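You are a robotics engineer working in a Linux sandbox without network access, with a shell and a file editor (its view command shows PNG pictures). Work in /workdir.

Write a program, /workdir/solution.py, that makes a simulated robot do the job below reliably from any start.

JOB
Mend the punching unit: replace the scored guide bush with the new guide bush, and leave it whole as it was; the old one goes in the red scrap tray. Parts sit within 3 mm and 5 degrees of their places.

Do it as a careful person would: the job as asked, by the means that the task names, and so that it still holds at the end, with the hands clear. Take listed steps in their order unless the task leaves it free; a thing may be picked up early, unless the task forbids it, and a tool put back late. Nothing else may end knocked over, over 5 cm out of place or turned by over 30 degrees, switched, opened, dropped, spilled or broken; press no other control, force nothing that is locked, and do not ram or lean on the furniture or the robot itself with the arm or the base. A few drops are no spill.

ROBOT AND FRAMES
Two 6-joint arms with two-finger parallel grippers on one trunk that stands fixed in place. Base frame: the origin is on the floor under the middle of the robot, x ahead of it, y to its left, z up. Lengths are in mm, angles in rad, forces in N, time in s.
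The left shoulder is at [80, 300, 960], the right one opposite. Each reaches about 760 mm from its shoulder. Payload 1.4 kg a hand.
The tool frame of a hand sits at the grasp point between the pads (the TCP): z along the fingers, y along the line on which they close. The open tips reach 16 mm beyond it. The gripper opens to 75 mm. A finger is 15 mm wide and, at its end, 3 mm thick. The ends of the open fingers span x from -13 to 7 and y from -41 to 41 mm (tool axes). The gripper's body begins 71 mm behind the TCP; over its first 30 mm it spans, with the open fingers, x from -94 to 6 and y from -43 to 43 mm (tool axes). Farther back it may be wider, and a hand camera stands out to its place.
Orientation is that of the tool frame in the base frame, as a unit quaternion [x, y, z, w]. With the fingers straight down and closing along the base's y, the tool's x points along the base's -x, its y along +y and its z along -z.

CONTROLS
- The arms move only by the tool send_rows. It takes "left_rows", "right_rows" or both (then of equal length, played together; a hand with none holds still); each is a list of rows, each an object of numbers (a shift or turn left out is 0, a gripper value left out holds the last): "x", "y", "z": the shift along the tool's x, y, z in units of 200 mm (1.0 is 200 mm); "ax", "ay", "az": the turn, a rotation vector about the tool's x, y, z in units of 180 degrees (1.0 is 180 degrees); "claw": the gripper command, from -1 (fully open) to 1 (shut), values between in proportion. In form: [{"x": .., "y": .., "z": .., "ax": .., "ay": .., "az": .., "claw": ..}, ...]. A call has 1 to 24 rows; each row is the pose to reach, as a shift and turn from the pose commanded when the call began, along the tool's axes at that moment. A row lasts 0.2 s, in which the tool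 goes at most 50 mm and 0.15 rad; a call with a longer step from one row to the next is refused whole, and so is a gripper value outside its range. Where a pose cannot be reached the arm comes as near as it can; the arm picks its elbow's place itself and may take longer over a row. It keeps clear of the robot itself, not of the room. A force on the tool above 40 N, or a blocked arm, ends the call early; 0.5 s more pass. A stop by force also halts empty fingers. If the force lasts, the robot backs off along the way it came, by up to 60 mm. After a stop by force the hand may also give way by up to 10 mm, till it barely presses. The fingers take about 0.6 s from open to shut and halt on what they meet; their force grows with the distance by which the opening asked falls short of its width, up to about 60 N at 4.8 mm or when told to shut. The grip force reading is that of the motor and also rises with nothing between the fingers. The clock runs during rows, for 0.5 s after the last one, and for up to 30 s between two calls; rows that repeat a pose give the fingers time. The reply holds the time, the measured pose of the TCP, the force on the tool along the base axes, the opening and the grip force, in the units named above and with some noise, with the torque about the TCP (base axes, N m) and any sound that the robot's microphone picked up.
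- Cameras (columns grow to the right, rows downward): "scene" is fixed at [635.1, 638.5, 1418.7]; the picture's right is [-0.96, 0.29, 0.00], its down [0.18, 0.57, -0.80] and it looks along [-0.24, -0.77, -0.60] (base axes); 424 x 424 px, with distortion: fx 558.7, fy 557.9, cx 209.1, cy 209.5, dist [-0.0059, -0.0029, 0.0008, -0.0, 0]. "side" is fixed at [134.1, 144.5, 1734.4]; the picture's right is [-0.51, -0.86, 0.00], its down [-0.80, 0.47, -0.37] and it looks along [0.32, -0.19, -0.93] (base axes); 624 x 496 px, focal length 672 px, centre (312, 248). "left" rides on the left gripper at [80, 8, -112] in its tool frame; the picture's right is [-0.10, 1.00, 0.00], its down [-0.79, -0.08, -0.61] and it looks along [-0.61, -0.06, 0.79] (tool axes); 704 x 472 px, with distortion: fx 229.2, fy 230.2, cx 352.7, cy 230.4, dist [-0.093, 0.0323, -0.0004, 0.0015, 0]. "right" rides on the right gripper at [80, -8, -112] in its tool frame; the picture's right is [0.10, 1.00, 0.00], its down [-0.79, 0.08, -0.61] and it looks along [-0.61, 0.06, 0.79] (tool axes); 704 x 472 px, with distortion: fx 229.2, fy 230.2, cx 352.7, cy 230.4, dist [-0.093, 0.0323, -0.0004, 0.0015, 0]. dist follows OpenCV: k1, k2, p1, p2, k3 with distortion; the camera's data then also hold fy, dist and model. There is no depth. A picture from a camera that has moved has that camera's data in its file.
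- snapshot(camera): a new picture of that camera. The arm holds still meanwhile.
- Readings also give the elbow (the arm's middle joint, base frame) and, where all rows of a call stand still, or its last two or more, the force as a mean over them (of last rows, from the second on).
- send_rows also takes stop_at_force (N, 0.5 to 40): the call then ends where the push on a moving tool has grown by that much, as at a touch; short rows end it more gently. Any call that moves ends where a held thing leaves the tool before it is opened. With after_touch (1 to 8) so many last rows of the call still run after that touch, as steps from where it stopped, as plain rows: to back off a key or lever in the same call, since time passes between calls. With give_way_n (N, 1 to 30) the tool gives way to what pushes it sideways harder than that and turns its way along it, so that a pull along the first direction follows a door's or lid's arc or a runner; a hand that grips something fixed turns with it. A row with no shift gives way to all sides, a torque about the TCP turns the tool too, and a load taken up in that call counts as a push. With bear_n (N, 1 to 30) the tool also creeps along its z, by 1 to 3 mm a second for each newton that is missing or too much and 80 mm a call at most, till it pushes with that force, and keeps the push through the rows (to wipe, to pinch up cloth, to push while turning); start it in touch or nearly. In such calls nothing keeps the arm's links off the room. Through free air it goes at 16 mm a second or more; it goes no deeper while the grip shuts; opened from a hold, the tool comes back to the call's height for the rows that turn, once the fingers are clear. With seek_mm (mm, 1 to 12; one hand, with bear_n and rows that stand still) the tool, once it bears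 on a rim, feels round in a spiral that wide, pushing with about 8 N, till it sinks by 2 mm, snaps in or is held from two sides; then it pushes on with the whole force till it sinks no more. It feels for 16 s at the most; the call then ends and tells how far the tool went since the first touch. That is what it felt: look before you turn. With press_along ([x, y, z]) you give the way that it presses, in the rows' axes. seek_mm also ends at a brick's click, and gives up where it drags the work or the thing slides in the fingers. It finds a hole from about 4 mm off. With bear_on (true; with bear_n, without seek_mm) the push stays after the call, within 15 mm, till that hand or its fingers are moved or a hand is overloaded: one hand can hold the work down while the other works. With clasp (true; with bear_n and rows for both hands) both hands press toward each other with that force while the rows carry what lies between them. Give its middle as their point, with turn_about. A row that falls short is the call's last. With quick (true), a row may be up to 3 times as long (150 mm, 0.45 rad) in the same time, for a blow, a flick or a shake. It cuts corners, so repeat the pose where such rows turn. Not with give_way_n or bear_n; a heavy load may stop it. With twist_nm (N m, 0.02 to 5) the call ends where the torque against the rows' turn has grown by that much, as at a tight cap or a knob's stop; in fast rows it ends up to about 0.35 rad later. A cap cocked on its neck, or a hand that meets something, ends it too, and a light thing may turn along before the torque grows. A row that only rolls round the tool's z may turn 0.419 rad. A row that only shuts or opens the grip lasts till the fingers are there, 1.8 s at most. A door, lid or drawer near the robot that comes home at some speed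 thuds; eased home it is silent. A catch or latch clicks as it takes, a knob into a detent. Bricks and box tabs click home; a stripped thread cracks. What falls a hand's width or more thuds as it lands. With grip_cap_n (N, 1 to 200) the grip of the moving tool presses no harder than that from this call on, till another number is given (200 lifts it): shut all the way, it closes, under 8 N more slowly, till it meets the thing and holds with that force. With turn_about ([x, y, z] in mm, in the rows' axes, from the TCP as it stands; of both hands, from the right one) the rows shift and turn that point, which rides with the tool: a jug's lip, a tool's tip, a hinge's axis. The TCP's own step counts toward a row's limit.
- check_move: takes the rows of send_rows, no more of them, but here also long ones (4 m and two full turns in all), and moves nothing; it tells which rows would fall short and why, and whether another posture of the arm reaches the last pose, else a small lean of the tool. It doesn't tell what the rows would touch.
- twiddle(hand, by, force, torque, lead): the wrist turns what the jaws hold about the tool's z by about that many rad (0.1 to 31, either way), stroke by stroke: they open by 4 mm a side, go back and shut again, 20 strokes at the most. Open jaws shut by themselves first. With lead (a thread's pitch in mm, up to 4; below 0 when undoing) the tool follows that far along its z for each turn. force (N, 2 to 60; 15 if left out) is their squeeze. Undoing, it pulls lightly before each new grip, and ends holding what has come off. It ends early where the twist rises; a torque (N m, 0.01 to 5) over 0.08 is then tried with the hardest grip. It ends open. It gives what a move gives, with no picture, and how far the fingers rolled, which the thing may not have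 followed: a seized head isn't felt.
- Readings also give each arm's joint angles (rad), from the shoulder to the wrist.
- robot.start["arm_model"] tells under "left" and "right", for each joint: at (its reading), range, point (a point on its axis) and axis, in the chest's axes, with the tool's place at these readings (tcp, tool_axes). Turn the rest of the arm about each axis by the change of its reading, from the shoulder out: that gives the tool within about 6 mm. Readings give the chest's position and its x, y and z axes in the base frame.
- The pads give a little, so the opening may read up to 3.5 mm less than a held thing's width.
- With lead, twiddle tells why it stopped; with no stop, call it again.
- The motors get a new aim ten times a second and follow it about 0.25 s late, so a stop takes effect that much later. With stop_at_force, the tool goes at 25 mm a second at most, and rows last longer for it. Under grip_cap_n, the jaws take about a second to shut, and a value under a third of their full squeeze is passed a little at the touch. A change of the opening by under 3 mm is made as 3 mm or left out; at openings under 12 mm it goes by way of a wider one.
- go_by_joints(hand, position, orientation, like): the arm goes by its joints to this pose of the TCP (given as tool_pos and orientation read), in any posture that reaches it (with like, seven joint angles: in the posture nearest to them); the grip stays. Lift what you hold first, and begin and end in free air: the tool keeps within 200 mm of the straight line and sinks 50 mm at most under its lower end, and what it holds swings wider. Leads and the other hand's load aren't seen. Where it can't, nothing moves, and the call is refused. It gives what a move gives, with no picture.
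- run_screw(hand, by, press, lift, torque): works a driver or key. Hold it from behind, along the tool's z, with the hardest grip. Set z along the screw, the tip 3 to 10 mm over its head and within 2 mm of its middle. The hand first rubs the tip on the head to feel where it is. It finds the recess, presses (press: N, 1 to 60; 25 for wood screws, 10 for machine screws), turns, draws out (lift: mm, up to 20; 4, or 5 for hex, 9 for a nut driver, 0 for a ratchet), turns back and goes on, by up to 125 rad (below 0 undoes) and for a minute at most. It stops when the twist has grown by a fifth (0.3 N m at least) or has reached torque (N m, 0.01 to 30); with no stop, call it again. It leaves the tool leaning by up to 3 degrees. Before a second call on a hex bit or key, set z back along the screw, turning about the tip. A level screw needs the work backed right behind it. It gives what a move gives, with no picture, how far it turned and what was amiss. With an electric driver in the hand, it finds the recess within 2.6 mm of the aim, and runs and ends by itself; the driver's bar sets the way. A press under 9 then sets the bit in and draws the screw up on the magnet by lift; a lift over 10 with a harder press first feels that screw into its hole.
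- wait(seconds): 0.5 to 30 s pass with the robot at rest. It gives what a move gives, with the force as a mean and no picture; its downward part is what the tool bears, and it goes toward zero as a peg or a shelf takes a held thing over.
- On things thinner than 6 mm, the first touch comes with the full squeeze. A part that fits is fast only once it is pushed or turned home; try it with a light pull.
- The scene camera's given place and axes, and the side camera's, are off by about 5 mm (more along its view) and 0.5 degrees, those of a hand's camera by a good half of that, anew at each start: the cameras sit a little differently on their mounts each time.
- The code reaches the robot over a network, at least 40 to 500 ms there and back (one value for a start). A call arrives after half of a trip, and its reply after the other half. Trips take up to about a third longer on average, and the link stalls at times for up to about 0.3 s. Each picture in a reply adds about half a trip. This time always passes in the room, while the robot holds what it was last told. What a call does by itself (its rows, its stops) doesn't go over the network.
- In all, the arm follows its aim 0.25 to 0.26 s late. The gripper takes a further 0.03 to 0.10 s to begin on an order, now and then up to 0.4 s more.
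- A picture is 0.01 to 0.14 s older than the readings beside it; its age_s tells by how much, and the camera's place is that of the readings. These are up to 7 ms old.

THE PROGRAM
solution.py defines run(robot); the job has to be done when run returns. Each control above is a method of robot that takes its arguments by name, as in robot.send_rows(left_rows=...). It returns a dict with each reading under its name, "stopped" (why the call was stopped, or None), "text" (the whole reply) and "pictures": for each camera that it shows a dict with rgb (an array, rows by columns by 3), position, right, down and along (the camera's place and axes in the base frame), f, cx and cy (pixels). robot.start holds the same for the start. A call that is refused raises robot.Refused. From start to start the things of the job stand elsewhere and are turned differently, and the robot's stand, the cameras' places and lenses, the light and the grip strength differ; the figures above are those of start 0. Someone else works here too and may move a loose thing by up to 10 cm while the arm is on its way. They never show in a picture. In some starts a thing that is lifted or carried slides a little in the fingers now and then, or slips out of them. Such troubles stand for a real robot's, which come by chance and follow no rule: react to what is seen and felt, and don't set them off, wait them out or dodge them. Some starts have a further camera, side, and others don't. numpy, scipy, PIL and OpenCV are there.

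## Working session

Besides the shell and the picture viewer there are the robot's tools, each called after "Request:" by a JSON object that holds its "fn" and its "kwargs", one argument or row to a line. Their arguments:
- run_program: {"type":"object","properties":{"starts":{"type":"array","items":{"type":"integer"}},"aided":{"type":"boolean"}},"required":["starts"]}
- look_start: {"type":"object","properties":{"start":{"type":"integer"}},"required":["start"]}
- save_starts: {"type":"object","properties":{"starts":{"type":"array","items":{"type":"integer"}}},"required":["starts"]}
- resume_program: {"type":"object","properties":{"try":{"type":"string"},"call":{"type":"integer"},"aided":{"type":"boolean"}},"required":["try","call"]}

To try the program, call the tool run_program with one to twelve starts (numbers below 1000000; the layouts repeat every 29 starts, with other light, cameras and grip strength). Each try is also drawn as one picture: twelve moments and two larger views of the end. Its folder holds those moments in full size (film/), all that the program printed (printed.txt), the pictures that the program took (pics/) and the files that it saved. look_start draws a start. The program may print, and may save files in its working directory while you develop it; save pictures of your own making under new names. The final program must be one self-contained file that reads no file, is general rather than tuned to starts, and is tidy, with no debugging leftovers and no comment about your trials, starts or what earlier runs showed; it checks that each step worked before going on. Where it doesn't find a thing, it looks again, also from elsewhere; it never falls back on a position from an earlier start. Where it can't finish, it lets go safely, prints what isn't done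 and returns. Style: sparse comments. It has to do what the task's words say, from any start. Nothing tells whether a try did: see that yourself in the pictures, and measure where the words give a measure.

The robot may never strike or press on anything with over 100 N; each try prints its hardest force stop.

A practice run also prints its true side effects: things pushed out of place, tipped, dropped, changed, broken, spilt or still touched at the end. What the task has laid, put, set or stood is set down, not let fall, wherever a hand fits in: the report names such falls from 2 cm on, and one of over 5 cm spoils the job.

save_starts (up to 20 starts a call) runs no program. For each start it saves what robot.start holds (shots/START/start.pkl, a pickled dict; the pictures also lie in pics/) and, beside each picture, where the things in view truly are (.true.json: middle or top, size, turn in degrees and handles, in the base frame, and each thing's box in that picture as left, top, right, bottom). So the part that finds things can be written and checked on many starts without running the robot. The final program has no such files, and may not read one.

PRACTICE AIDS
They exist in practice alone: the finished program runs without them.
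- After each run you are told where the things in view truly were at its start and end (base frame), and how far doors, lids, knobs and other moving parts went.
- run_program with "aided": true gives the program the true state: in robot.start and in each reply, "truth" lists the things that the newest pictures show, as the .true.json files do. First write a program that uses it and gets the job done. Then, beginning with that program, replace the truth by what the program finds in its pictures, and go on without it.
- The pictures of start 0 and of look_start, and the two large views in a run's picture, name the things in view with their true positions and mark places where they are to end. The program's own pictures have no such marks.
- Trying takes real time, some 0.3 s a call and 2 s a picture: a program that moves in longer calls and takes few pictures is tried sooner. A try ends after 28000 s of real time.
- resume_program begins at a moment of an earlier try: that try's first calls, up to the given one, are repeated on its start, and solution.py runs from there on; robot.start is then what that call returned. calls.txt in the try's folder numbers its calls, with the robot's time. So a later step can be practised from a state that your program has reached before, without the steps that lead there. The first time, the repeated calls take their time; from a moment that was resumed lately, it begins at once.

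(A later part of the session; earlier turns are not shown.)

```bash
cd /workdir; ls dev runs | head -100; wc -l dev/p*.py; cat dev/build.py
```

```text
dev:
an1.py
an10.py
an11.py
an12.py
an13.py
an14.py
an15.py
an16.py
an17.py
an2.py
an3.py
an4.py
an5.py
an6.py
an7.py
an8.py
an9.py
base.py
build.py
cal.py
e1.py
e2.py
e3.py
e4.py
e5.py
em.py
full.py
h0.py
h1.py
kin.py
lag.py
lay.py
lib.py
old
ov.py
p1_core.py
p2_shapes.py
p3_hand.py
p4_job.py
peck.py
pics.py
rubs.py
s1.py
sf.py
sfd.py
sfv.py
sheet.py
sheet2.py
show.py
slides.py
state136.pkl
sum.py
tape.py
tr.py
tw.py
v1.py
v2.py
v3.py
vis0.py
x1.py
x2.py
x3.py
x4.py
x5.py
xd.py
xt.py

runs:
003_start0
004_start0
005_start0
005_start1
005_start3
005_start7
006_start0
006_start7
007_start0
008_start0
009_start16
009_start17
009_start18
009_start2
009_start22
009_start25
009_start27
009_start28
009_start3
009_start4
009_start5
009_start9
010_start0
011_start0
012_start0
013_start0
014_start0
015_start0
016_start0
017_start0
018_start0
  280 dev/p1_core.py
  324 dev/p2_shapes.py
  335 dev/p3_hand.py
  666 dev/p4_job.py
   10 dev/peck.py
    6 dev/pics.py
 1621 total
import sys,re
parts=['p1_core','p2_shapes','p3_hand','p4_job']
if sys.argv[1]!='final': parts=parts+['tape']+sys.argv[2:]
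s=''.join(open(f'/workdir/dev/{p}.py').read() for p in parts)
if sys.argv[1]=='final':
    s=''.join(l for l in s.splitlines(True) if not l.rstrip().endswith('#D'))
    s=re.sub(r'\n{4,}','\n\n\n',s)
open('/workdir/solution.py','w').write(s); compile(s,'solution.py','exec'); print(len(s.splitlines()),'lines')
```

```bash
cd /workdir; cat dev/p1_core.py
```

```text
from contextlib import suppress
from itertools import islice, product
import pickle, sys  #D

import cv2
import numpy as np
from scipy.spatial.transform import Rotation

X, Y, Z = np.eye(3)
I3 = np.eye(3)
rad = np.radians


def vec(*v):
    return np.array(v, float)


def norm(v):
    return np.linalg.norm(v, axis=-1)


def unit(v):
    return v / (norm(v)[..., None] + 1e-12)


def rot(v):
    return cv2.Rodrigues(np.asarray(v, float))[0]


def rotvec(R):
    return Rotation.from_matrix(R).as_rotvec()


def turn(a):
    return rot(Z * a)


def lean(yaw, pitch):
    """Tool axes with the fingers down, swung forward by pitch and heading along yaw."""
    return turn(yaw) @ rot(-Y * pitch) @ np.diag([-1.0, 1.0, -1.0])


def bearing(v):
    return np.arctan2(v[1], v[0])


def spread(shift, angle):
    return np.diag(np.r_[np.broadcast_to(shift, 3), rad(np.broadcast_to(angle, 3))] ** 2)


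class Trouble(Exception):
    pass


class Missed(Trouble):
    """A step failed, but the part's place is known."""


class Astray(Trouble):
    """A part is not where it was thought to be."""


class Picture:
    def __init__(self, pic):
        self.img = pic["rgb"].astype(np.float32)
        self.R = Rotation.from_matrix(np.column_stack([pic["right"], pic["down"], pic["along"]])).as_matrix()
        self.t = np.array(pic["position"], float)
        self.f = vec(pic["f"], pic.get("fy", pic["f"]))
        self.c = vec(pic["cx"], pic["cy"])
        self.dist = np.array(pic.get("dist", np.zeros(5)), float)
        self.blurred = {}

    def slopes(self, blur):
        if blur not in self.blurred:
            soft = cv2.GaussianBlur(np.log(self.img + 12), (0, 0), blur)
            self.blurred[blur] = [cv2.Sobel(soft, -1, *d) * blur / 4 for d in ((1, 0), (0, 1))]
        return self.blurred[blur]

    def project(self, P):
        Q = (P - self.t) @ self.R
        z = np.maximum(Q[..., 2], 1.0)
        x, y = Q[..., 0] / z, Q[..., 1] / z
        r = np.minimum(x * x + y * y, 9.0)
        k1, k2, p1, p2, k3 = self.dist
        g = 1 + r * (k1 + r * (k2 + r * k3))
        uv = np.stack([x * g + 2 * p1 * x * y + p2 * (r + 2 * x * x), y * g + p1 * (r + 2 * y * y) + 2 * p2 * x * y], -1)
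        return np.clip(uv * self.f + self.c, -3000, 3000)

    def rays(self, uv):
        K = np.array([[self.f[0], 0, self.c[0]], [0, self.f[1], self.c[1]], [0, 0, 1]])
        xy = cv2.undistortPoints(np.asarray(uv, float).reshape(-1, 1, 2), K, self.dist).reshape(-1, 2)
        return np.c_[xy, np.ones(len(xy))] @ self.R.T

    def on_level(self, uv, z):
        d = self.rays(uv)
        return self.t + d * ((z - self.t[2]) / np.minimum(d[:, 2], -1e-3))[:, None]

    def inside(self, uv, margin=5):
        h, w = self.img.shape[:2]
        return (uv[..., 0] > margin) & (uv[..., 0] < w - 1 - margin) & (uv[..., 1] > margin) & (uv[..., 1] < h - 1 - margin)


def sample(img, uv):
    flat = uv.reshape(-1, 2).astype(np.float32)
    grid = np.resize(flat, (len(flat) // 1024 + 1, 1024, 2))
    out = cv2.remap(img, grid, None, cv2.INTER_LINEAR, borderMode=cv2.BORDER_REPLICATE)
    return out.reshape((-1,) + img.shape[2:])[:len(flat)].reshape(uv.shape[:-1] + img.shape[2:])


# An outline has one row per point: place, tangent, way inward, colour gained inward, 1 for a thin line.
ANY, GREEN, RED = vec(0, 0, 0), vec(-1, 1, 0), vec(1, -1, 0)
DARK, YELLOW = -vec(0.3, 0.3, 0.3), vec(0, 1, -1)


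def marks(P, T, D, colour, thin=0):
    cols = [np.broadcast_to(np.asarray(a, float), P.shape) for a in (P, T, D, colour)]
    return np.hstack(cols + [np.full((len(P), 1), float(thin))])


def line(a, b, inward, colour, thin=0, step=3.0, trim=2.0):
    a, b = vec(*a), vec(*b)
    length = norm(b - a)
    s = np.linspace(trim, length - trim, max(2, int(length / step)))
    return marks(a + s[:, None] * unit(b - a), unit(b - a), inward, colour, thin)


def normals(pic, edges, R, p):
    P = edges[:, :3] @ R.T + p
    uv = pic.project(P)
    along = unit(pic.project(P + 0.2 * edges[:, 3:6] @ R.T) - uv)
    n = along[:, ::-1] * (1, -1)
    n *= np.sign((n * (pic.project(P + 0.2 * edges[:, 6:9] @ R.T) - uv)).sum(1))[:, None]
    return P, uv, n


def find_edges(pic, edges, uv, n, reach):
    """Offset along the normal, and weight, of the picture's edge that best suits each point."""
    s = np.arange(-reach - 1.5, reach + 1.6, 0.5)
    at = uv[:, None] + np.arange(s[0] - 2.5, s[-1] + 2.6, 0.5)[:, None] * n[:, None]
    side = (n[:, ::-1] * (1, -1))[:, None]
    row = sum(sample(pic.img, at + k * side) for k in (-1.2, 0, 1.2)) / 3
    colour = edges[:, None, 9:12]

    def response(row):
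        step = row[:, 7:-3] + row[:, 6:-4] - row[:, 4:-6] - row[:, 3:-7]
        groove = row[:, 10:] + row[:, :-10] - 2 * row[:, 5:-5]
        change = np.where(edges[:, 12, None, None] > 0, groove, step)
        return np.where(norm(colour) > 0, (change * colour).sum(2), 0.4 * norm(change))

    e = 3 * response(row) / (row[:, 7:-3].mean(2) + row[:, 3:-7].mean(2) + row.mean((1, 2))[:, None] + 30)
    peaks = e[:, 3:-3] * (e[:, 3:-3] >= e[:, 2:-4]) * (e[:, 3:-3] >= e[:, 4:-2])
    i, k = np.arange(len(uv)), (peaks * (1 - 0.5 * (s[3:-3] / reach) ** 2)).argmax(1)
    weight = np.clip(peaks[i, k] / 0.25, 0, 1) * (peaks[i, k] > 0.06)
    # Blur shifts an edge toward its dark side, except in linear light.
    e = response((row / 255) ** 2.2)
    k = k + 1 + e[i[:, None], k[:, None] + np.arange(1, 6)].argmax(1)
    a, b, c = e[i, k - 1], e[i, k], e[i, k + 1]
    return s[k] + 0.5 * np.clip((a - c) / (2 * np.minimum(a - 2 * b + c, -1e-9)), -0.5, 0.5), weight


def fit_pose(pic, outline, R, p, cov, pivot=None, hidden=None, reaches=(5, 3, 2, 2), start=None):
    """Pulls a body's outline onto the picture's edges. cov is the doubt in its shift and its turn about pivot."""
    pivot = p if pivot is None else pivot
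    prior = np.linalg.inv(cov)
    x = np.zeros(6) if start is None else start.copy()

    def pose(x):
        Q = rot(x[3:])
        return Q @ R, pivot + Q @ (p - pivot) + x[:3]

    info, share, count = prior, 0.0, 0
    for reach in reaches:
        R1, p1 = pose(x)
        edges = outline(R1.T @ (pic.t - p1))
        P, uv, n = normals(pic, edges, R1, p1)
        seen = pic.inside(uv) if hidden is None else pic.inside(uv) & ~hidden(P)
        if seen.sum() < 8:
            return Fit(*pose(x), x, cov, 0.0, 0)
        edges, uv, n = edges[seen], uv[seen], n[seen]
        offset, weight = find_edges(pic, edges, uv, n, reach)
        goal = uv + n * offset[:, None]

        def miss(x):
            R2, p2 = pose(x)
            return ((pic.project(edges[:, :3] @ R2.T + p2) - goal) * n).sum(1)

        for _ in range(3):
            r = miss(x)
            J = np.column_stack([(miss(x + h) - r) / h.sum() for h in np.diag([1e-2] * 3 + [1e-4] * 3)])
            w = weight / (1 + (r / max(0.5, reach / 4)) ** 2) / 0.7 ** 2
            info = J.T @ (J * w[:, None]) + prior
            x = x - np.linalg.solve(info, J.T @ (w * r) + prior @ x)
        good = (weight > 0) & (np.abs(miss(x)) < 0.9)
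        share, count = good.mean(), int(good.sum())
    return Fit(*pose(x), x, np.linalg.inv(info), share, count)


class Fit:
    def __init__(self, R, p, x, cov, share, count):
        self.R, self.p, self.x, self.cov, self.share, self.count = R, p, x, cov, share, count


def match(pic, outline, spots, R, blur, hidden):
    """For each spot: how well the outline suits the picture's edges there, and the share of it that is in sight."""
    gx, gy = pic.slopes(blur)
    out = np.zeros((2, len(spots)))
    tiles = np.unique(np.floor((spots - spots.min(0, initial=np.inf)) / 45), axis=0, return_inverse=True)[1].ravel()
    for tile in np.unique(tiles):
        these = tiles == tile
        middle = spots[these].mean(0)
        edges = outline((pic.t - middle) @ R)
        edges = edges[edges[:, 12] == 0]
        edges = edges[::len(edges) // 70 + 1]
        if not len(edges):
            continue
        P, _, n = normals(pic, edges, R, middle)
        uv = pic.project(P + (spots[these] - middle)[:, None])
        a, b = sample(gx, uv), sample(gy, uv)
        across, along = a * n[:, :1] + b * n[:, 1:], a * n[:, 1:] - b * n[:, :1]
        colour, u, v = edges[:, 9:12], (across ** 2).sum(2), (along ** 2).sum(2)
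        gain = (across * colour).sum(2)
        score = np.where(norm(colour) > 0, gain / np.sqrt(gain ** 2 + (along * colour).sum(2) ** 2 + 0.05 ** 2),
                         (u - v) / (u + v + 0.07 ** 2))
        seen = pic.inside(uv, 2) if hidden is None else pic.inside(uv, 2) & ~hidden(P)
        out[:, these] = (score * seen).mean(1), seen.mean(1)
    return out


def sweep(pic, outline, spots, turns=(I3,), blur=1.0, hidden=None):
    """Scores the outline at each spot and in each turn; yields (score, R, p), best first and well apart."""
    spots = spots[pic.inside(pic.project(spots), -20)]
    scores, seen = np.stack([match(pic, outline, spots, R, blur, hidden) for R in turns], 2)
    scores /= np.maximum(seen, 0.65)
    while scores.size and scores.max() > 0:
        i, k = np.unravel_index(scores.argmax(), scores.shape)
        yield scores[i, k], turns[k], spots[i]
        scores[np.ix_(norm(spots - spots[i]) < 20, [np.trace(R.T @ turns[k]) > 2.8 for R in turns])] = 0


def yaws(step, span=360):
    return [turn(a) for a in rad(np.arange(0, span, step))]


def grid(centre, reach, step):
    x, y = (np.arange(-r, r + 0.1, step) for r in np.broadcast_to(reach, 2))
    return centre + np.stack(np.meshgrid(x, y, [0.0]), -1).reshape(-1, 3)


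class Arm:
    def __init__(self, model, chest):
        keep = [i for i, a in enumerate(model["axis"]) if norm(vec(*a)) > 0.5]
        self.keep = keep
        self.q0 = vec(*model["at"])[keep]
        self.limits = np.array(model["range"])[keep]
        self.points = np.array(model["point"])[keep] + chest
        self.axes = unit(np.array(model["axis"])[keep])
        self.tcp = vec(*model["tcp"]) + chest
        self.R0 = Rotation.from_matrix(np.array(model["tool_axes"]).T).as_matrix()

    def forward(self, q):
        R, t, points, axes = I3, np.zeros(3), [], []
        for point, axis, a in zip(self.points, self.axes, q - self.q0):
            points.append(R @ point + t)
            axes.append(R @ axis)
            Q = rot(axis * a)
            t, R = t + R @ (point - Q @ point), R @ Q
        p = R @ self.tcp + t
        return p, R @ self.R0, np.vstack([np.cross(axes, p - np.array(points)).T, np.array(axes).T])

    def inverse(self, p, R, q):
        scale = vec(1, 1, 1, 200, 200, 200)
        for _ in range(40):
            p1, R1, J = self.forward(q)
            e = np.r_[p - p1, rotvec(R @ R1.T)] * scale
            if norm(e) < 0.01:
                break
            J = J * scale[:, None]
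            dq = np.linalg.solve(J.T @ J + 4 * np.eye(6), J.T @ e)
            q = np.clip(q + dq * min(1, 0.4 / np.abs(dq).max()), self.limits[:, 0], self.limits[:, 1])
        return q, norm(e)
```

```bash
cd /workdir; cat dev/p2_shapes.py
```

```text
def finger_outline(gap):
    out = []
    for s in (-1, 1):
        tip, end, corner, front, kink, heel = ((x, s * (gap / 2 + u), z) for x, u, z in (
            (6.4, 0, 13.8), (6.4, 2.5, 13.8), (-6.5, 0, 14.1), (-33.6, 0, -25), (6.5, 7.3, -12.7), (6.3, 22.1, -48)))
        out += [line(tip, end, -Z, DARK, step=0.8, trim=0.7), line(tip, corner, s * Y, DARK, step=4, trim=3),
                line(corner, front, s * Y, DARK), line(end, kink, -s * Y, DARK), line(kink, heel, -s * Y, DARK)]
    return np.vstack(out)


def circle(z, r, colour=ANY, x=0.0, inward=0.0):
    a = np.linspace(0, 2 * np.pi, int(4 * r), endpoint=False)
    out = np.c_[np.cos(a), np.sin(a), 0 * a]
    return marks(r * out + vec(x, 0, z), out[:, [1, 0, 2]] * (-1, 1, 0), inward - out, colour)


def flanks(eye, steps):
    for (low, high, r, colour), s in product(steps, (-1, 1)):
        if high - low > 3 and norm(eye[:2]) > r:
            way = turn(s * np.arccos(r / norm(eye[:2]))) @ unit(eye * (1, 1, 0))
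            yield line(r * way + low * Z, r * way + high * Z, -way, colour, step=1.8, trim=1.2)


def behind_cylinder(eye, P, low, high, r):
    d = eye - P
    ends = (vec(low, high)[:, None] - P[:, 2]) / np.where(np.abs(d[:, 2]) < 1e-6, 1e-6, d[:, 2])
    first, last = np.maximum(ends.min(0), 0), np.minimum(ends.max(0), 1)
    s = np.clip(-(P[:, :2] * d[:, :2]).sum(1) / ((d[:, :2] ** 2).sum(1) + 1e-9), first, last)
    return (first < last) & (norm(P[:, :2] + s[:, None] * d[:, :2]) < r)


def behind_box(eye, P, low, high):
    d = np.where(np.abs(eye - P) < 1e-6, 1e-6, eye - P)
    a, b = (low - P) / d, (high - P) / d
    return np.maximum(np.minimum(a, b).max(1), 0) < np.minimum(np.maximum(a, b).min(1), 1)


class Round:
    """A turned part along z: cylinders (low, high, radius, colour or None if not drawn) and bores (z, radius).
    level is the fingertips' height on it when it stands, lying its tilt in degrees when it lies."""

    def __init__(self, steps, bores=(), level=0.0, lying=90.0):
        self.steps, self.level, self.lying = steps, level, rad(lying)
        self.high = max(step[1] for step in steps)
        low, high, self.radius, _ = max(steps, key=lambda step: step[2])
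        self.waist = (low + high) / 2
        self.drawn = [step for step in steps if step[3] is not None]
        self.rims = np.vstack([circle(z, r) for low, high, r, _ in self.drawn for z in (low, high)[high - low < 3:]]
                              + [circle(z, r, DARK) for z, r in bores])
        self.hoops = np.vstack([circle(z, r, 1.0 * (r > 6), inward=inward)[::3] for low, high, r, _ in steps for z, inward in ((low, Z), (high, -Z))])
        self.hull = np.array([r * R[0] + z * Z for low, high, r, _ in steps
                              for z in np.linspace(low, high, 2 + int((high - low) / 20)) for R in yaws(45)])

    def hides(self, eye, P, grow=-0.1):
        return np.any([behind_cylinder(eye, P, low - grow, high + grow, r + grow) for low, high, r, _ in self.steps], 0)

    def aside(self, P, R):
        axis = R[:2, 2]
        s = np.clip(P[..., :2] @ axis / (axis @ axis + 1e-9), 0, self.high)
        return norm(P[..., :2] - s[..., None] * axis) - self.radius

    def outline(self, eye):
        out = np.vstack([self.rims, *flanks(eye, self.drawn)])
        return out[~self.hides(eye, out[:, :3])]

    def silhouette(self, eye, hue):
        out = np.vstack([self.hoops, *flanks(eye, [(low, high, r, 1.0 * (r > 6)) for low, high, r, _ in self.steps])])
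        out[:, 9:12] *= hue
        P = out[:, :3]
        return out[~self.hides(eye, P, -0.3) & ~self.hides(2 * P - eye, P, -0.3) & (np.abs(out[:, 3:6] @ unit(eye)) < 0.87)]


class Box:
    """An upright box standing on z = 0, with further marks on its top."""

    def __init__(self, x, y, high, colour=ANY, top=()):
        self.hull = np.array([(x[0], y[0], 0), (x[1], y[1], high)], float)
        self.high, self.colour, self.top = high, colour, list(top)

    def hides(self, eye, P, grow=-0.1):
        return behind_box(eye, P, self.hull[0] - grow, self.hull[1] + grow)

    def aside(self, P, R):
        d = np.maximum(self.hull[0] - P @ R, P @ R - self.hull[1])[..., :2]
        return norm(np.maximum(d, 0)) + np.minimum(d.max(-1), 0)

    def outline(self, eye):
        (x0, y0, _), (x1, y1, h) = self.hull
        ring = [vec(x0, y0, 0), vec(x1, y0, 0), vec(x1, y1, 0), vec(x0, y1, 0)]
        sides = [(a, b, np.cross(Z, unit(b - a))) for a, b in zip(ring, ring[1:] + ring[:1])]
        facing = [(eye - a) @ inward < 0 for a, _, inward in sides]
        out = list(self.top)
        for i, (a, b, inward) in enumerate(sides):
            out.append(line(a + h * Z, b + h * Z, inward, ANY if facing[i] else self.colour))
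            if facing[i]:
                out.append(line(a, b, Z, self.colour))
            if facing[i] != facing[i - 1]:
                out.append(line(a, a + h * Z, b - a if facing[i] else inward, self.colour))
        return np.vstack(out)


class Thing:
    """A shape and its place; p is None while the place is unknown. A part has its home in the unit."""

    def __init__(self, name, shape, home=None, hue=None):
        self.name, self.shape, self.whole, self.home, self.hue = name, shape, shape, home, hue
        self.R, self.p = I3, None

    def hides(self, eye, P):
        return self.shape.hides((eye - self.p) @ self.R, (P - self.p) @ self.R, 1.5) & (self.shape is not TRAY)

    def aside(self, P):
        return self.shape.aside(P - self.p, self.R)

    def top(self):
        return self.p[2] + (self.shape.hull @ self.R[2]).max()

    def gap_to(self, P):
        side, above = self.aside(P), P[:, 2] - self.top()
        if self.shape is TRAY:
            side = np.abs(side + 2) - 2
        return np.where((side > 0) & (above > 0), np.hypot(side, above), np.maximum(side, above))

    def upright(self):
        return self.R[2, 2] > 0.97

    def waist(self):
        return self.p + self.shape.waist * self.R[:, 2]


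def punch_shape(collar):
    return Round([(0.8, collar, 4.95, ANY), (collar, collar + 10, 16.8, ANY), (collar + 10, 90, 4.95, ANY),
                  (90, 101.7, 11, DARK), (101.7, 103.7, 9.4, DARK)], level=collar + 1.5, lying=88)


def bush_shape(colour):
    return Round([(0, 3, 11, None), (3, 38.7, 12, colour), (38.7, 48, 17.7, colour), (48, 55, 7.6, None)], [(55, 5.5)], 40, 80.5)


# The unit's own frame is the world: origin on the bench under the punch, y from the nose to the back, z up.
TOP, NOSE, BACK, HALF = 82.0, -25.8, 136.8, 26.0
BENCH, TRAY_FLOOR, WIDE_HOLE = 740.0, 4.0, -65.7
FRAME = Box((-HALF, HALF), (NOSE, BACK), TOP)
HOLE = circle(30, 5.9, DARK)
BLOCK = Box((-95.7, 28.3), (-26, 26), 30, ANY, [HOLE, circle(30, 12.65, DARK, WIDE_HOLE)])
TRAY = Box((-65, 65), (-50, 50), 28, RED)
OLD_BUSH, NEW_BUSH = bush_shape(ANY), bush_shape(YELLOW)
SPRING = Round([(0, 1.2, 15, None), (1.2, 34, 15.75, RED)], [(0, 8.4), (34, 8.4)], 10)
PUNCH = punch_shape(80)
BARE_PUNCH = Round([(0.8, 90, 4.95, ANY), (90, 101.7, 11, DARK), (101.7, 103.7, 9.4, DARK)], lying=84)
HEAD = Round([(0, 11.7, 10.85, DARK), (11.7, 13.7, 9.4, DARK)])
COLLAR = Round([(0, 10, 16.7, ANY), (10, 22, 4.95, ANY), (22, 66, 5, None), (66, 104, 11, None)], level=2)
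STACK = Round([(82, 92, 18, ANY), (92, 126, 15.8, RED), (126, 136, 17, ANY), (136, 150, 11, DARK)])


def frame_outline(eye):
    s = 1.0 if eye[0] > 0 else -1.0
    far, rim, face = -s * 24.9, s * 25.25, s * HALF
    out = [line((rim, NOSE, 81.25), (rim, BACK, 81.25), Z, GREEN, 1)]
    if eye[2] > TOP + 10:
        out.append(line((far, NOSE, TOP), (far, BACK, TOP), s * X, GREEN))
    for y, inward, ledges in ((NOSE, Y, (TOP, 50, 28.4)), (BACK, -Y, (TOP,))):
        if (y - eye[1]) * inward[1] > 15:
            out += [line((far, y, z), (-far, y, z), -Z, ANY) for z in ledges]
            out += [line((-s * 24.6, y, low), (-s * 24.6, y, high), s * X, GREEN) for low, high in ((1, 26), (52, 80))]
        elif (y - eye[1]) * inward[1] < 0 and eye[2] > TOP + 10:
            out.append(line((far, y, TOP), (-far, y, TOP), inward, GREEN))
    if abs(eye[0]) > HALF + 15:
        out += [line((face, 135.5, 1), (face, 135.5, 80.5), -Y, GREEN), line((face, -24.4, 0.8), (face, 135.5, 0.8), Z, GREEN),
                line((face, -24.5, 52), (face, -24.5, 80.5), Y, GREEN), line((face, -24.3, 1), (face, -24.3, 26), Y, GREEN),
                line((rim, NOSE, 27.7), (rim, 66, 27.7), Z, GREEN, 1)]
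        if s < 0:
            out += [line((face, 66, 24), (face, 122, 24), -Z, -DARK), line((face, 66, 4.3), (face, 66, 24), Y, -DARK),
                    line((face, 121.9, 4.3), (face, 121.9, 24), -Y, -DARK)]
    return np.vstack(out)


def seek_frame(pic, hidden, reach=56):
    """Rough shift and turn of the frame's outline that best fits the green in the picture."""
    soft = cv2.GaussianBlur(pic.img, (0, 0), 1)
    green = np.clip((soft[..., 1] - soft[..., 0]) / (soft.sum(2) + 20) * 10, 0, 1)
    green = cv2.GaussianBlur(green, (0, 0), 2)
    edges = frame_outline(pic.t)
    edges = edges[(edges[:, 12] == 0) & (edges[:, 10] == 1) & ~hidden(edges[:, :3])]
    middle = vec(0, 55, 50)
    sight = unit(middle - pic.t)
    shifts = np.mgrid[-reach:reach + 1:2, -reach:reach + 1:2].reshape(2, -1).T
    found = []
    for roll in rad([-8, -4, 0, 4, 8]):
        for depth in (-24, -12, 0, 12, 24):
            R = rot(sight * roll)
            p = middle - R @ middle + sight * depth
            _, uv, n = normals(pic, edges, R, p)
            at = uv + shifts[:, None]
            score = (sample(green, at + 3 * n) - sample(green, at - 3 * n)).mean(1)
            centre = pic.project(middle) + shifts[score.argmax()]
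            swing = rot(np.cross(sight, unit(pic.rays(centre)[0])))
            found.append((score.max(), swing @ R, pic.t + swing @ (p - pic.t)))
    return [f[1:] for f in sorted(found, key=lambda f: -f[0])[:4]]


def unit_outline(eye):
    frame, stack = frame_outline(eye), STACK.outline(eye)
    return np.vstack([frame[~STACK.hides(eye, frame[:, :3])], stack[np.abs(stack[:, 5]) > 0.5]])


def seek_unit(pic, hidden):
    """The unit's best fit anywhere on the bench, for a picture placed in the base frame."""
    soft = cv2.GaussianBlur(pic.img, (0, 0), 2)
    green = (soft[..., 1] - np.maximum(soft[..., 0], soft[..., 2])) / (soft.sum(2) + 20)
    spots = grid(vec(450, 0, BENCH), (400, 750), 8)
    uv = pic.project(spots + 60 * Z)
    spots = spots[pic.inside(uv) & (sample(cv2.dilate(green, np.ones((9, 9))), uv) > 0.02)]
    fits = []
    for score, R, p in islice(sweep(pic, unit_outline, spots, yaws(10), 2.5, hidden), 5):
        fit = fit_pose(pic, frame_outline, R, p, spread(15, 4), p + R @ vec(0, 55, 50),
                       lambda P: hidden(P) | STACK.hides((pic.t - p) @ R, (P - p) @ R, 2), (8, 6, 4, 3, 2))
        fit.score = score  #D
        if score > 0.55 and fit.share > 0.78 and fit.count > 120:
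            fits.append(fit)
    return max(fits, key=lambda f: f.count * f.share, default=None)


def tint(pic, spots, r, z, hue):
    """How much more of a hue there is in a ring at each spot than round about it."""
    inner, outer = (np.log(sample(pic.img, pic.project(spots[..., None, :] + ring[::len(ring) // 16, :3])) + 8) @ hue
                    for ring in (circle(z, r), circle(0, 2 * r + 30)))
    return inner.mean(-1) - np.median(outer, -1)


def seek(pic, shape, centre, reach, hidden, R=I3):
    """The best fit within reach of centre and on its level, or None. A turned part keeps the tilt of R."""
    blur = max(1.0, 300 / norm(centre - pic.t))
    if shape is BLOCK:
        holes = islice(sweep(pic, lambda eye: HOLE, grid(centre, reach, 2), blur=0.8 * blur, hidden=hidden), 8)
        found = [c for _, _, p in holes for c in islice(sweep(pic, shape.outline, p[None], yaws(4), 1.2 * blur, hidden), 1)]
        least = 0.56
    elif shape is TRAY:
        spots = grid(centre, reach, 6)
        spots = spots[tint(pic, spots, 32, 15, RED) > 0.2]
        found, least = list(islice(sweep(pic, shape.outline, spots, yaws(6, 180), 2 * blur, hidden), 2)), 0.6
    else:
        spots = grid(centre, reach, 3 if reach > 30 else 1.5)
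        if shape is NEW_BUSH and reach > 30:
            spots = spots[tint(pic, spots, 13, 48, YELLOW) > 0.15]
        found, least = list(islice(sweep(pic, shape.outline, spots, [R], blur, hidden), 2)), 0.42
    for score, R, p in sorted(found, key=lambda c: -c[0])[:2]:
        fit = fit_pose(pic, shape.outline, R, p, spread((4, 4, 0.01), (0.01, 0.01, 3)), None, hidden, (4, 3, 2, 2))
        pic.log['notes'].append(('seek', round(score, 2), round(fit.share, 2), fit.count, fit.p.round(1)))  #D
        if score > least and fit.share > (0.3 if shape is TRAY else 0.45):
            return fit
    return None


def coloured(views, hue, P):
    """How much each point stands out by a hue, in the view where it does so least."""
    least = np.full(len(P), np.inf)
    for pic, hidden in views:
        uv = pic.project(P)
        shade = cv2.GaussianBlur(np.log(pic.img + 8) @ hue, (0, 0), 2)
        shade = cv2.dilate(shade - cv2.blur(shade, (71, 71)), np.ones((5, 5)))
        least = np.minimum(least, np.where(pic.inside(uv) & ~hidden(P), sample(shade, uv), np.inf))
    return np.where(least < np.inf, least, -np.inf)


def seek_fallen(views, shape, hue, centre, ground, holes):
    """The best (merit, R, p) for a turned part that stands, lies or leans near centre, or stands in one of the holes."""
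    def outline(eye):
        return shape.silhouette(eye, hue)

    def scored(R, spots, likely):
        score, seen = sum(match(pic, outline, spots, R, 2.5, hidden) for pic, hidden in views)
        return [(s, likely, R, p) for s, p in zip(score / np.maximum(seen, 1.4) + 0.1 * likely, spots) if s > 0.35]

    spots = grid(centre * (1, 1, 0), 140, 4)
    colour = np.max([coloured(views, hue, spots + (ground(spots) + z)[:, None] * Z) for z in (14, shape.waist)], 0)
    spots, found = spots[np.argsort(-colour)[:400]], scored(I3, holes, True)
    for tilt in (0, shape.lying, *rad((22, 42, 62)), *rad(np.linspace(102, 180, 5 * (shape is not SPRING)))):
        for R in yaws(360 / (1 + int(shape.high * np.sin(tilt) / 3))):
            R = R @ rot(Y * tilt)
            hull = (shape.hull - shape.waist * Z) @ R.T
            z = (ground(spots[:, None] + hull) - hull[:, 2]).max(1)
            found += scored(R, spots + z[:, None] * Z - shape.waist * R[:, 2], tilt in (0, shape.lying))
    best, tried = (0, I3, centre), []
    for _, likely, R, p in sorted(found, key=lambda c: -c[0])[:2000]:
        rivals = [A is R for kind, A, a in tried if kind == likely and norm(a - p) < 50]
        if len(tried) > 24 or len(rivals) > 3 or sum(rivals) > 1:
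            continue
        tried.append((likely, R, p))
        cov = doubt = spread((3, 3, 0.3), (0.5, 0.5, 5)) if likely else spread(3, 6)
        total = np.zeros(3)
        for k, (pic, hidden) in enumerate(views * 3):
            fit = fit_pose(pic, shape.outline, R, p, cov, p + shape.waist * R[:, 2], hidden, (6, 4, 2) if k < 3 else (4, 2, 2))
            R, p, cov = fit.R, fit.p, fit.cov + 0.15 * doubt
            if k >= 2 * len(views):
                score, seen = match(pic, outline, p[None], R, 1.5, hidden)[:, 0]
                total += score, fit.share * seen, seen
        merit = total[:2].sum() / max(total[2], 1.4) + 0.1 * likely
        pic.log['notes'].append(('any', round(np.degrees(np.arccos(R[2, 2]))), round(float(total[0] / max(total[2], 1.4)) + 0.1 * likely, 2), round(float(total[1] / max(total[2], 1.4)), 2), p + R[:, 2] * shape.high / 2, 0))  #D
        if merit > best[0]:
            best = merit, R, p
    return best


def seek_slid(pic, part, hidden):
    """The best fit of a held part that may have slid down in the fingers or swung about their line."""
    found, waist, jaws = [], part.waist(), pic.axes[:, 1]
    for R in [rot(jaws * a) @ part.R for a in rad(np.arange(-28, 29, 4))]:
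        spots = waist - part.shape.waist * R[:, 2] + np.arange(-14, 7, 1.5)[:, None] * Z
        found += islice(sweep(pic, part.shape.outline, spots, [R], hidden=hidden), 1)
    _, R, p = max(found, key=lambda c: c[0], default=(0, part.R, part.p))
    cov = np.zeros((6, 6))
    cov[3:, 3:] = np.outer(jaws, jaws) * rad(3) ** 2
    return fit_pose(pic, part.shape.outline, R, p, cov + spread((1, 1, 2), 0.3), p + part.shape.waist * R[:, 2], hidden, (4, 3, 2, 2))


def slid(pic, shape, R, p, span, hidden=None):
    """How far along its axis from p the shape is seen."""
    spots = p + np.arange(*span, 0.5)[:, None] * R[:, 2]
    score, _, place = next(sweep(pic, shape.outline, spots, [R], 0.8, hidden), (0, R, p))
    pic.log['notes'].append(('along', round(score, 2), round((place - p) @ R[:, 2], 1)))  #D
    return (place - p) @ R[:, 2] if score > 0.3 else np.inf
```

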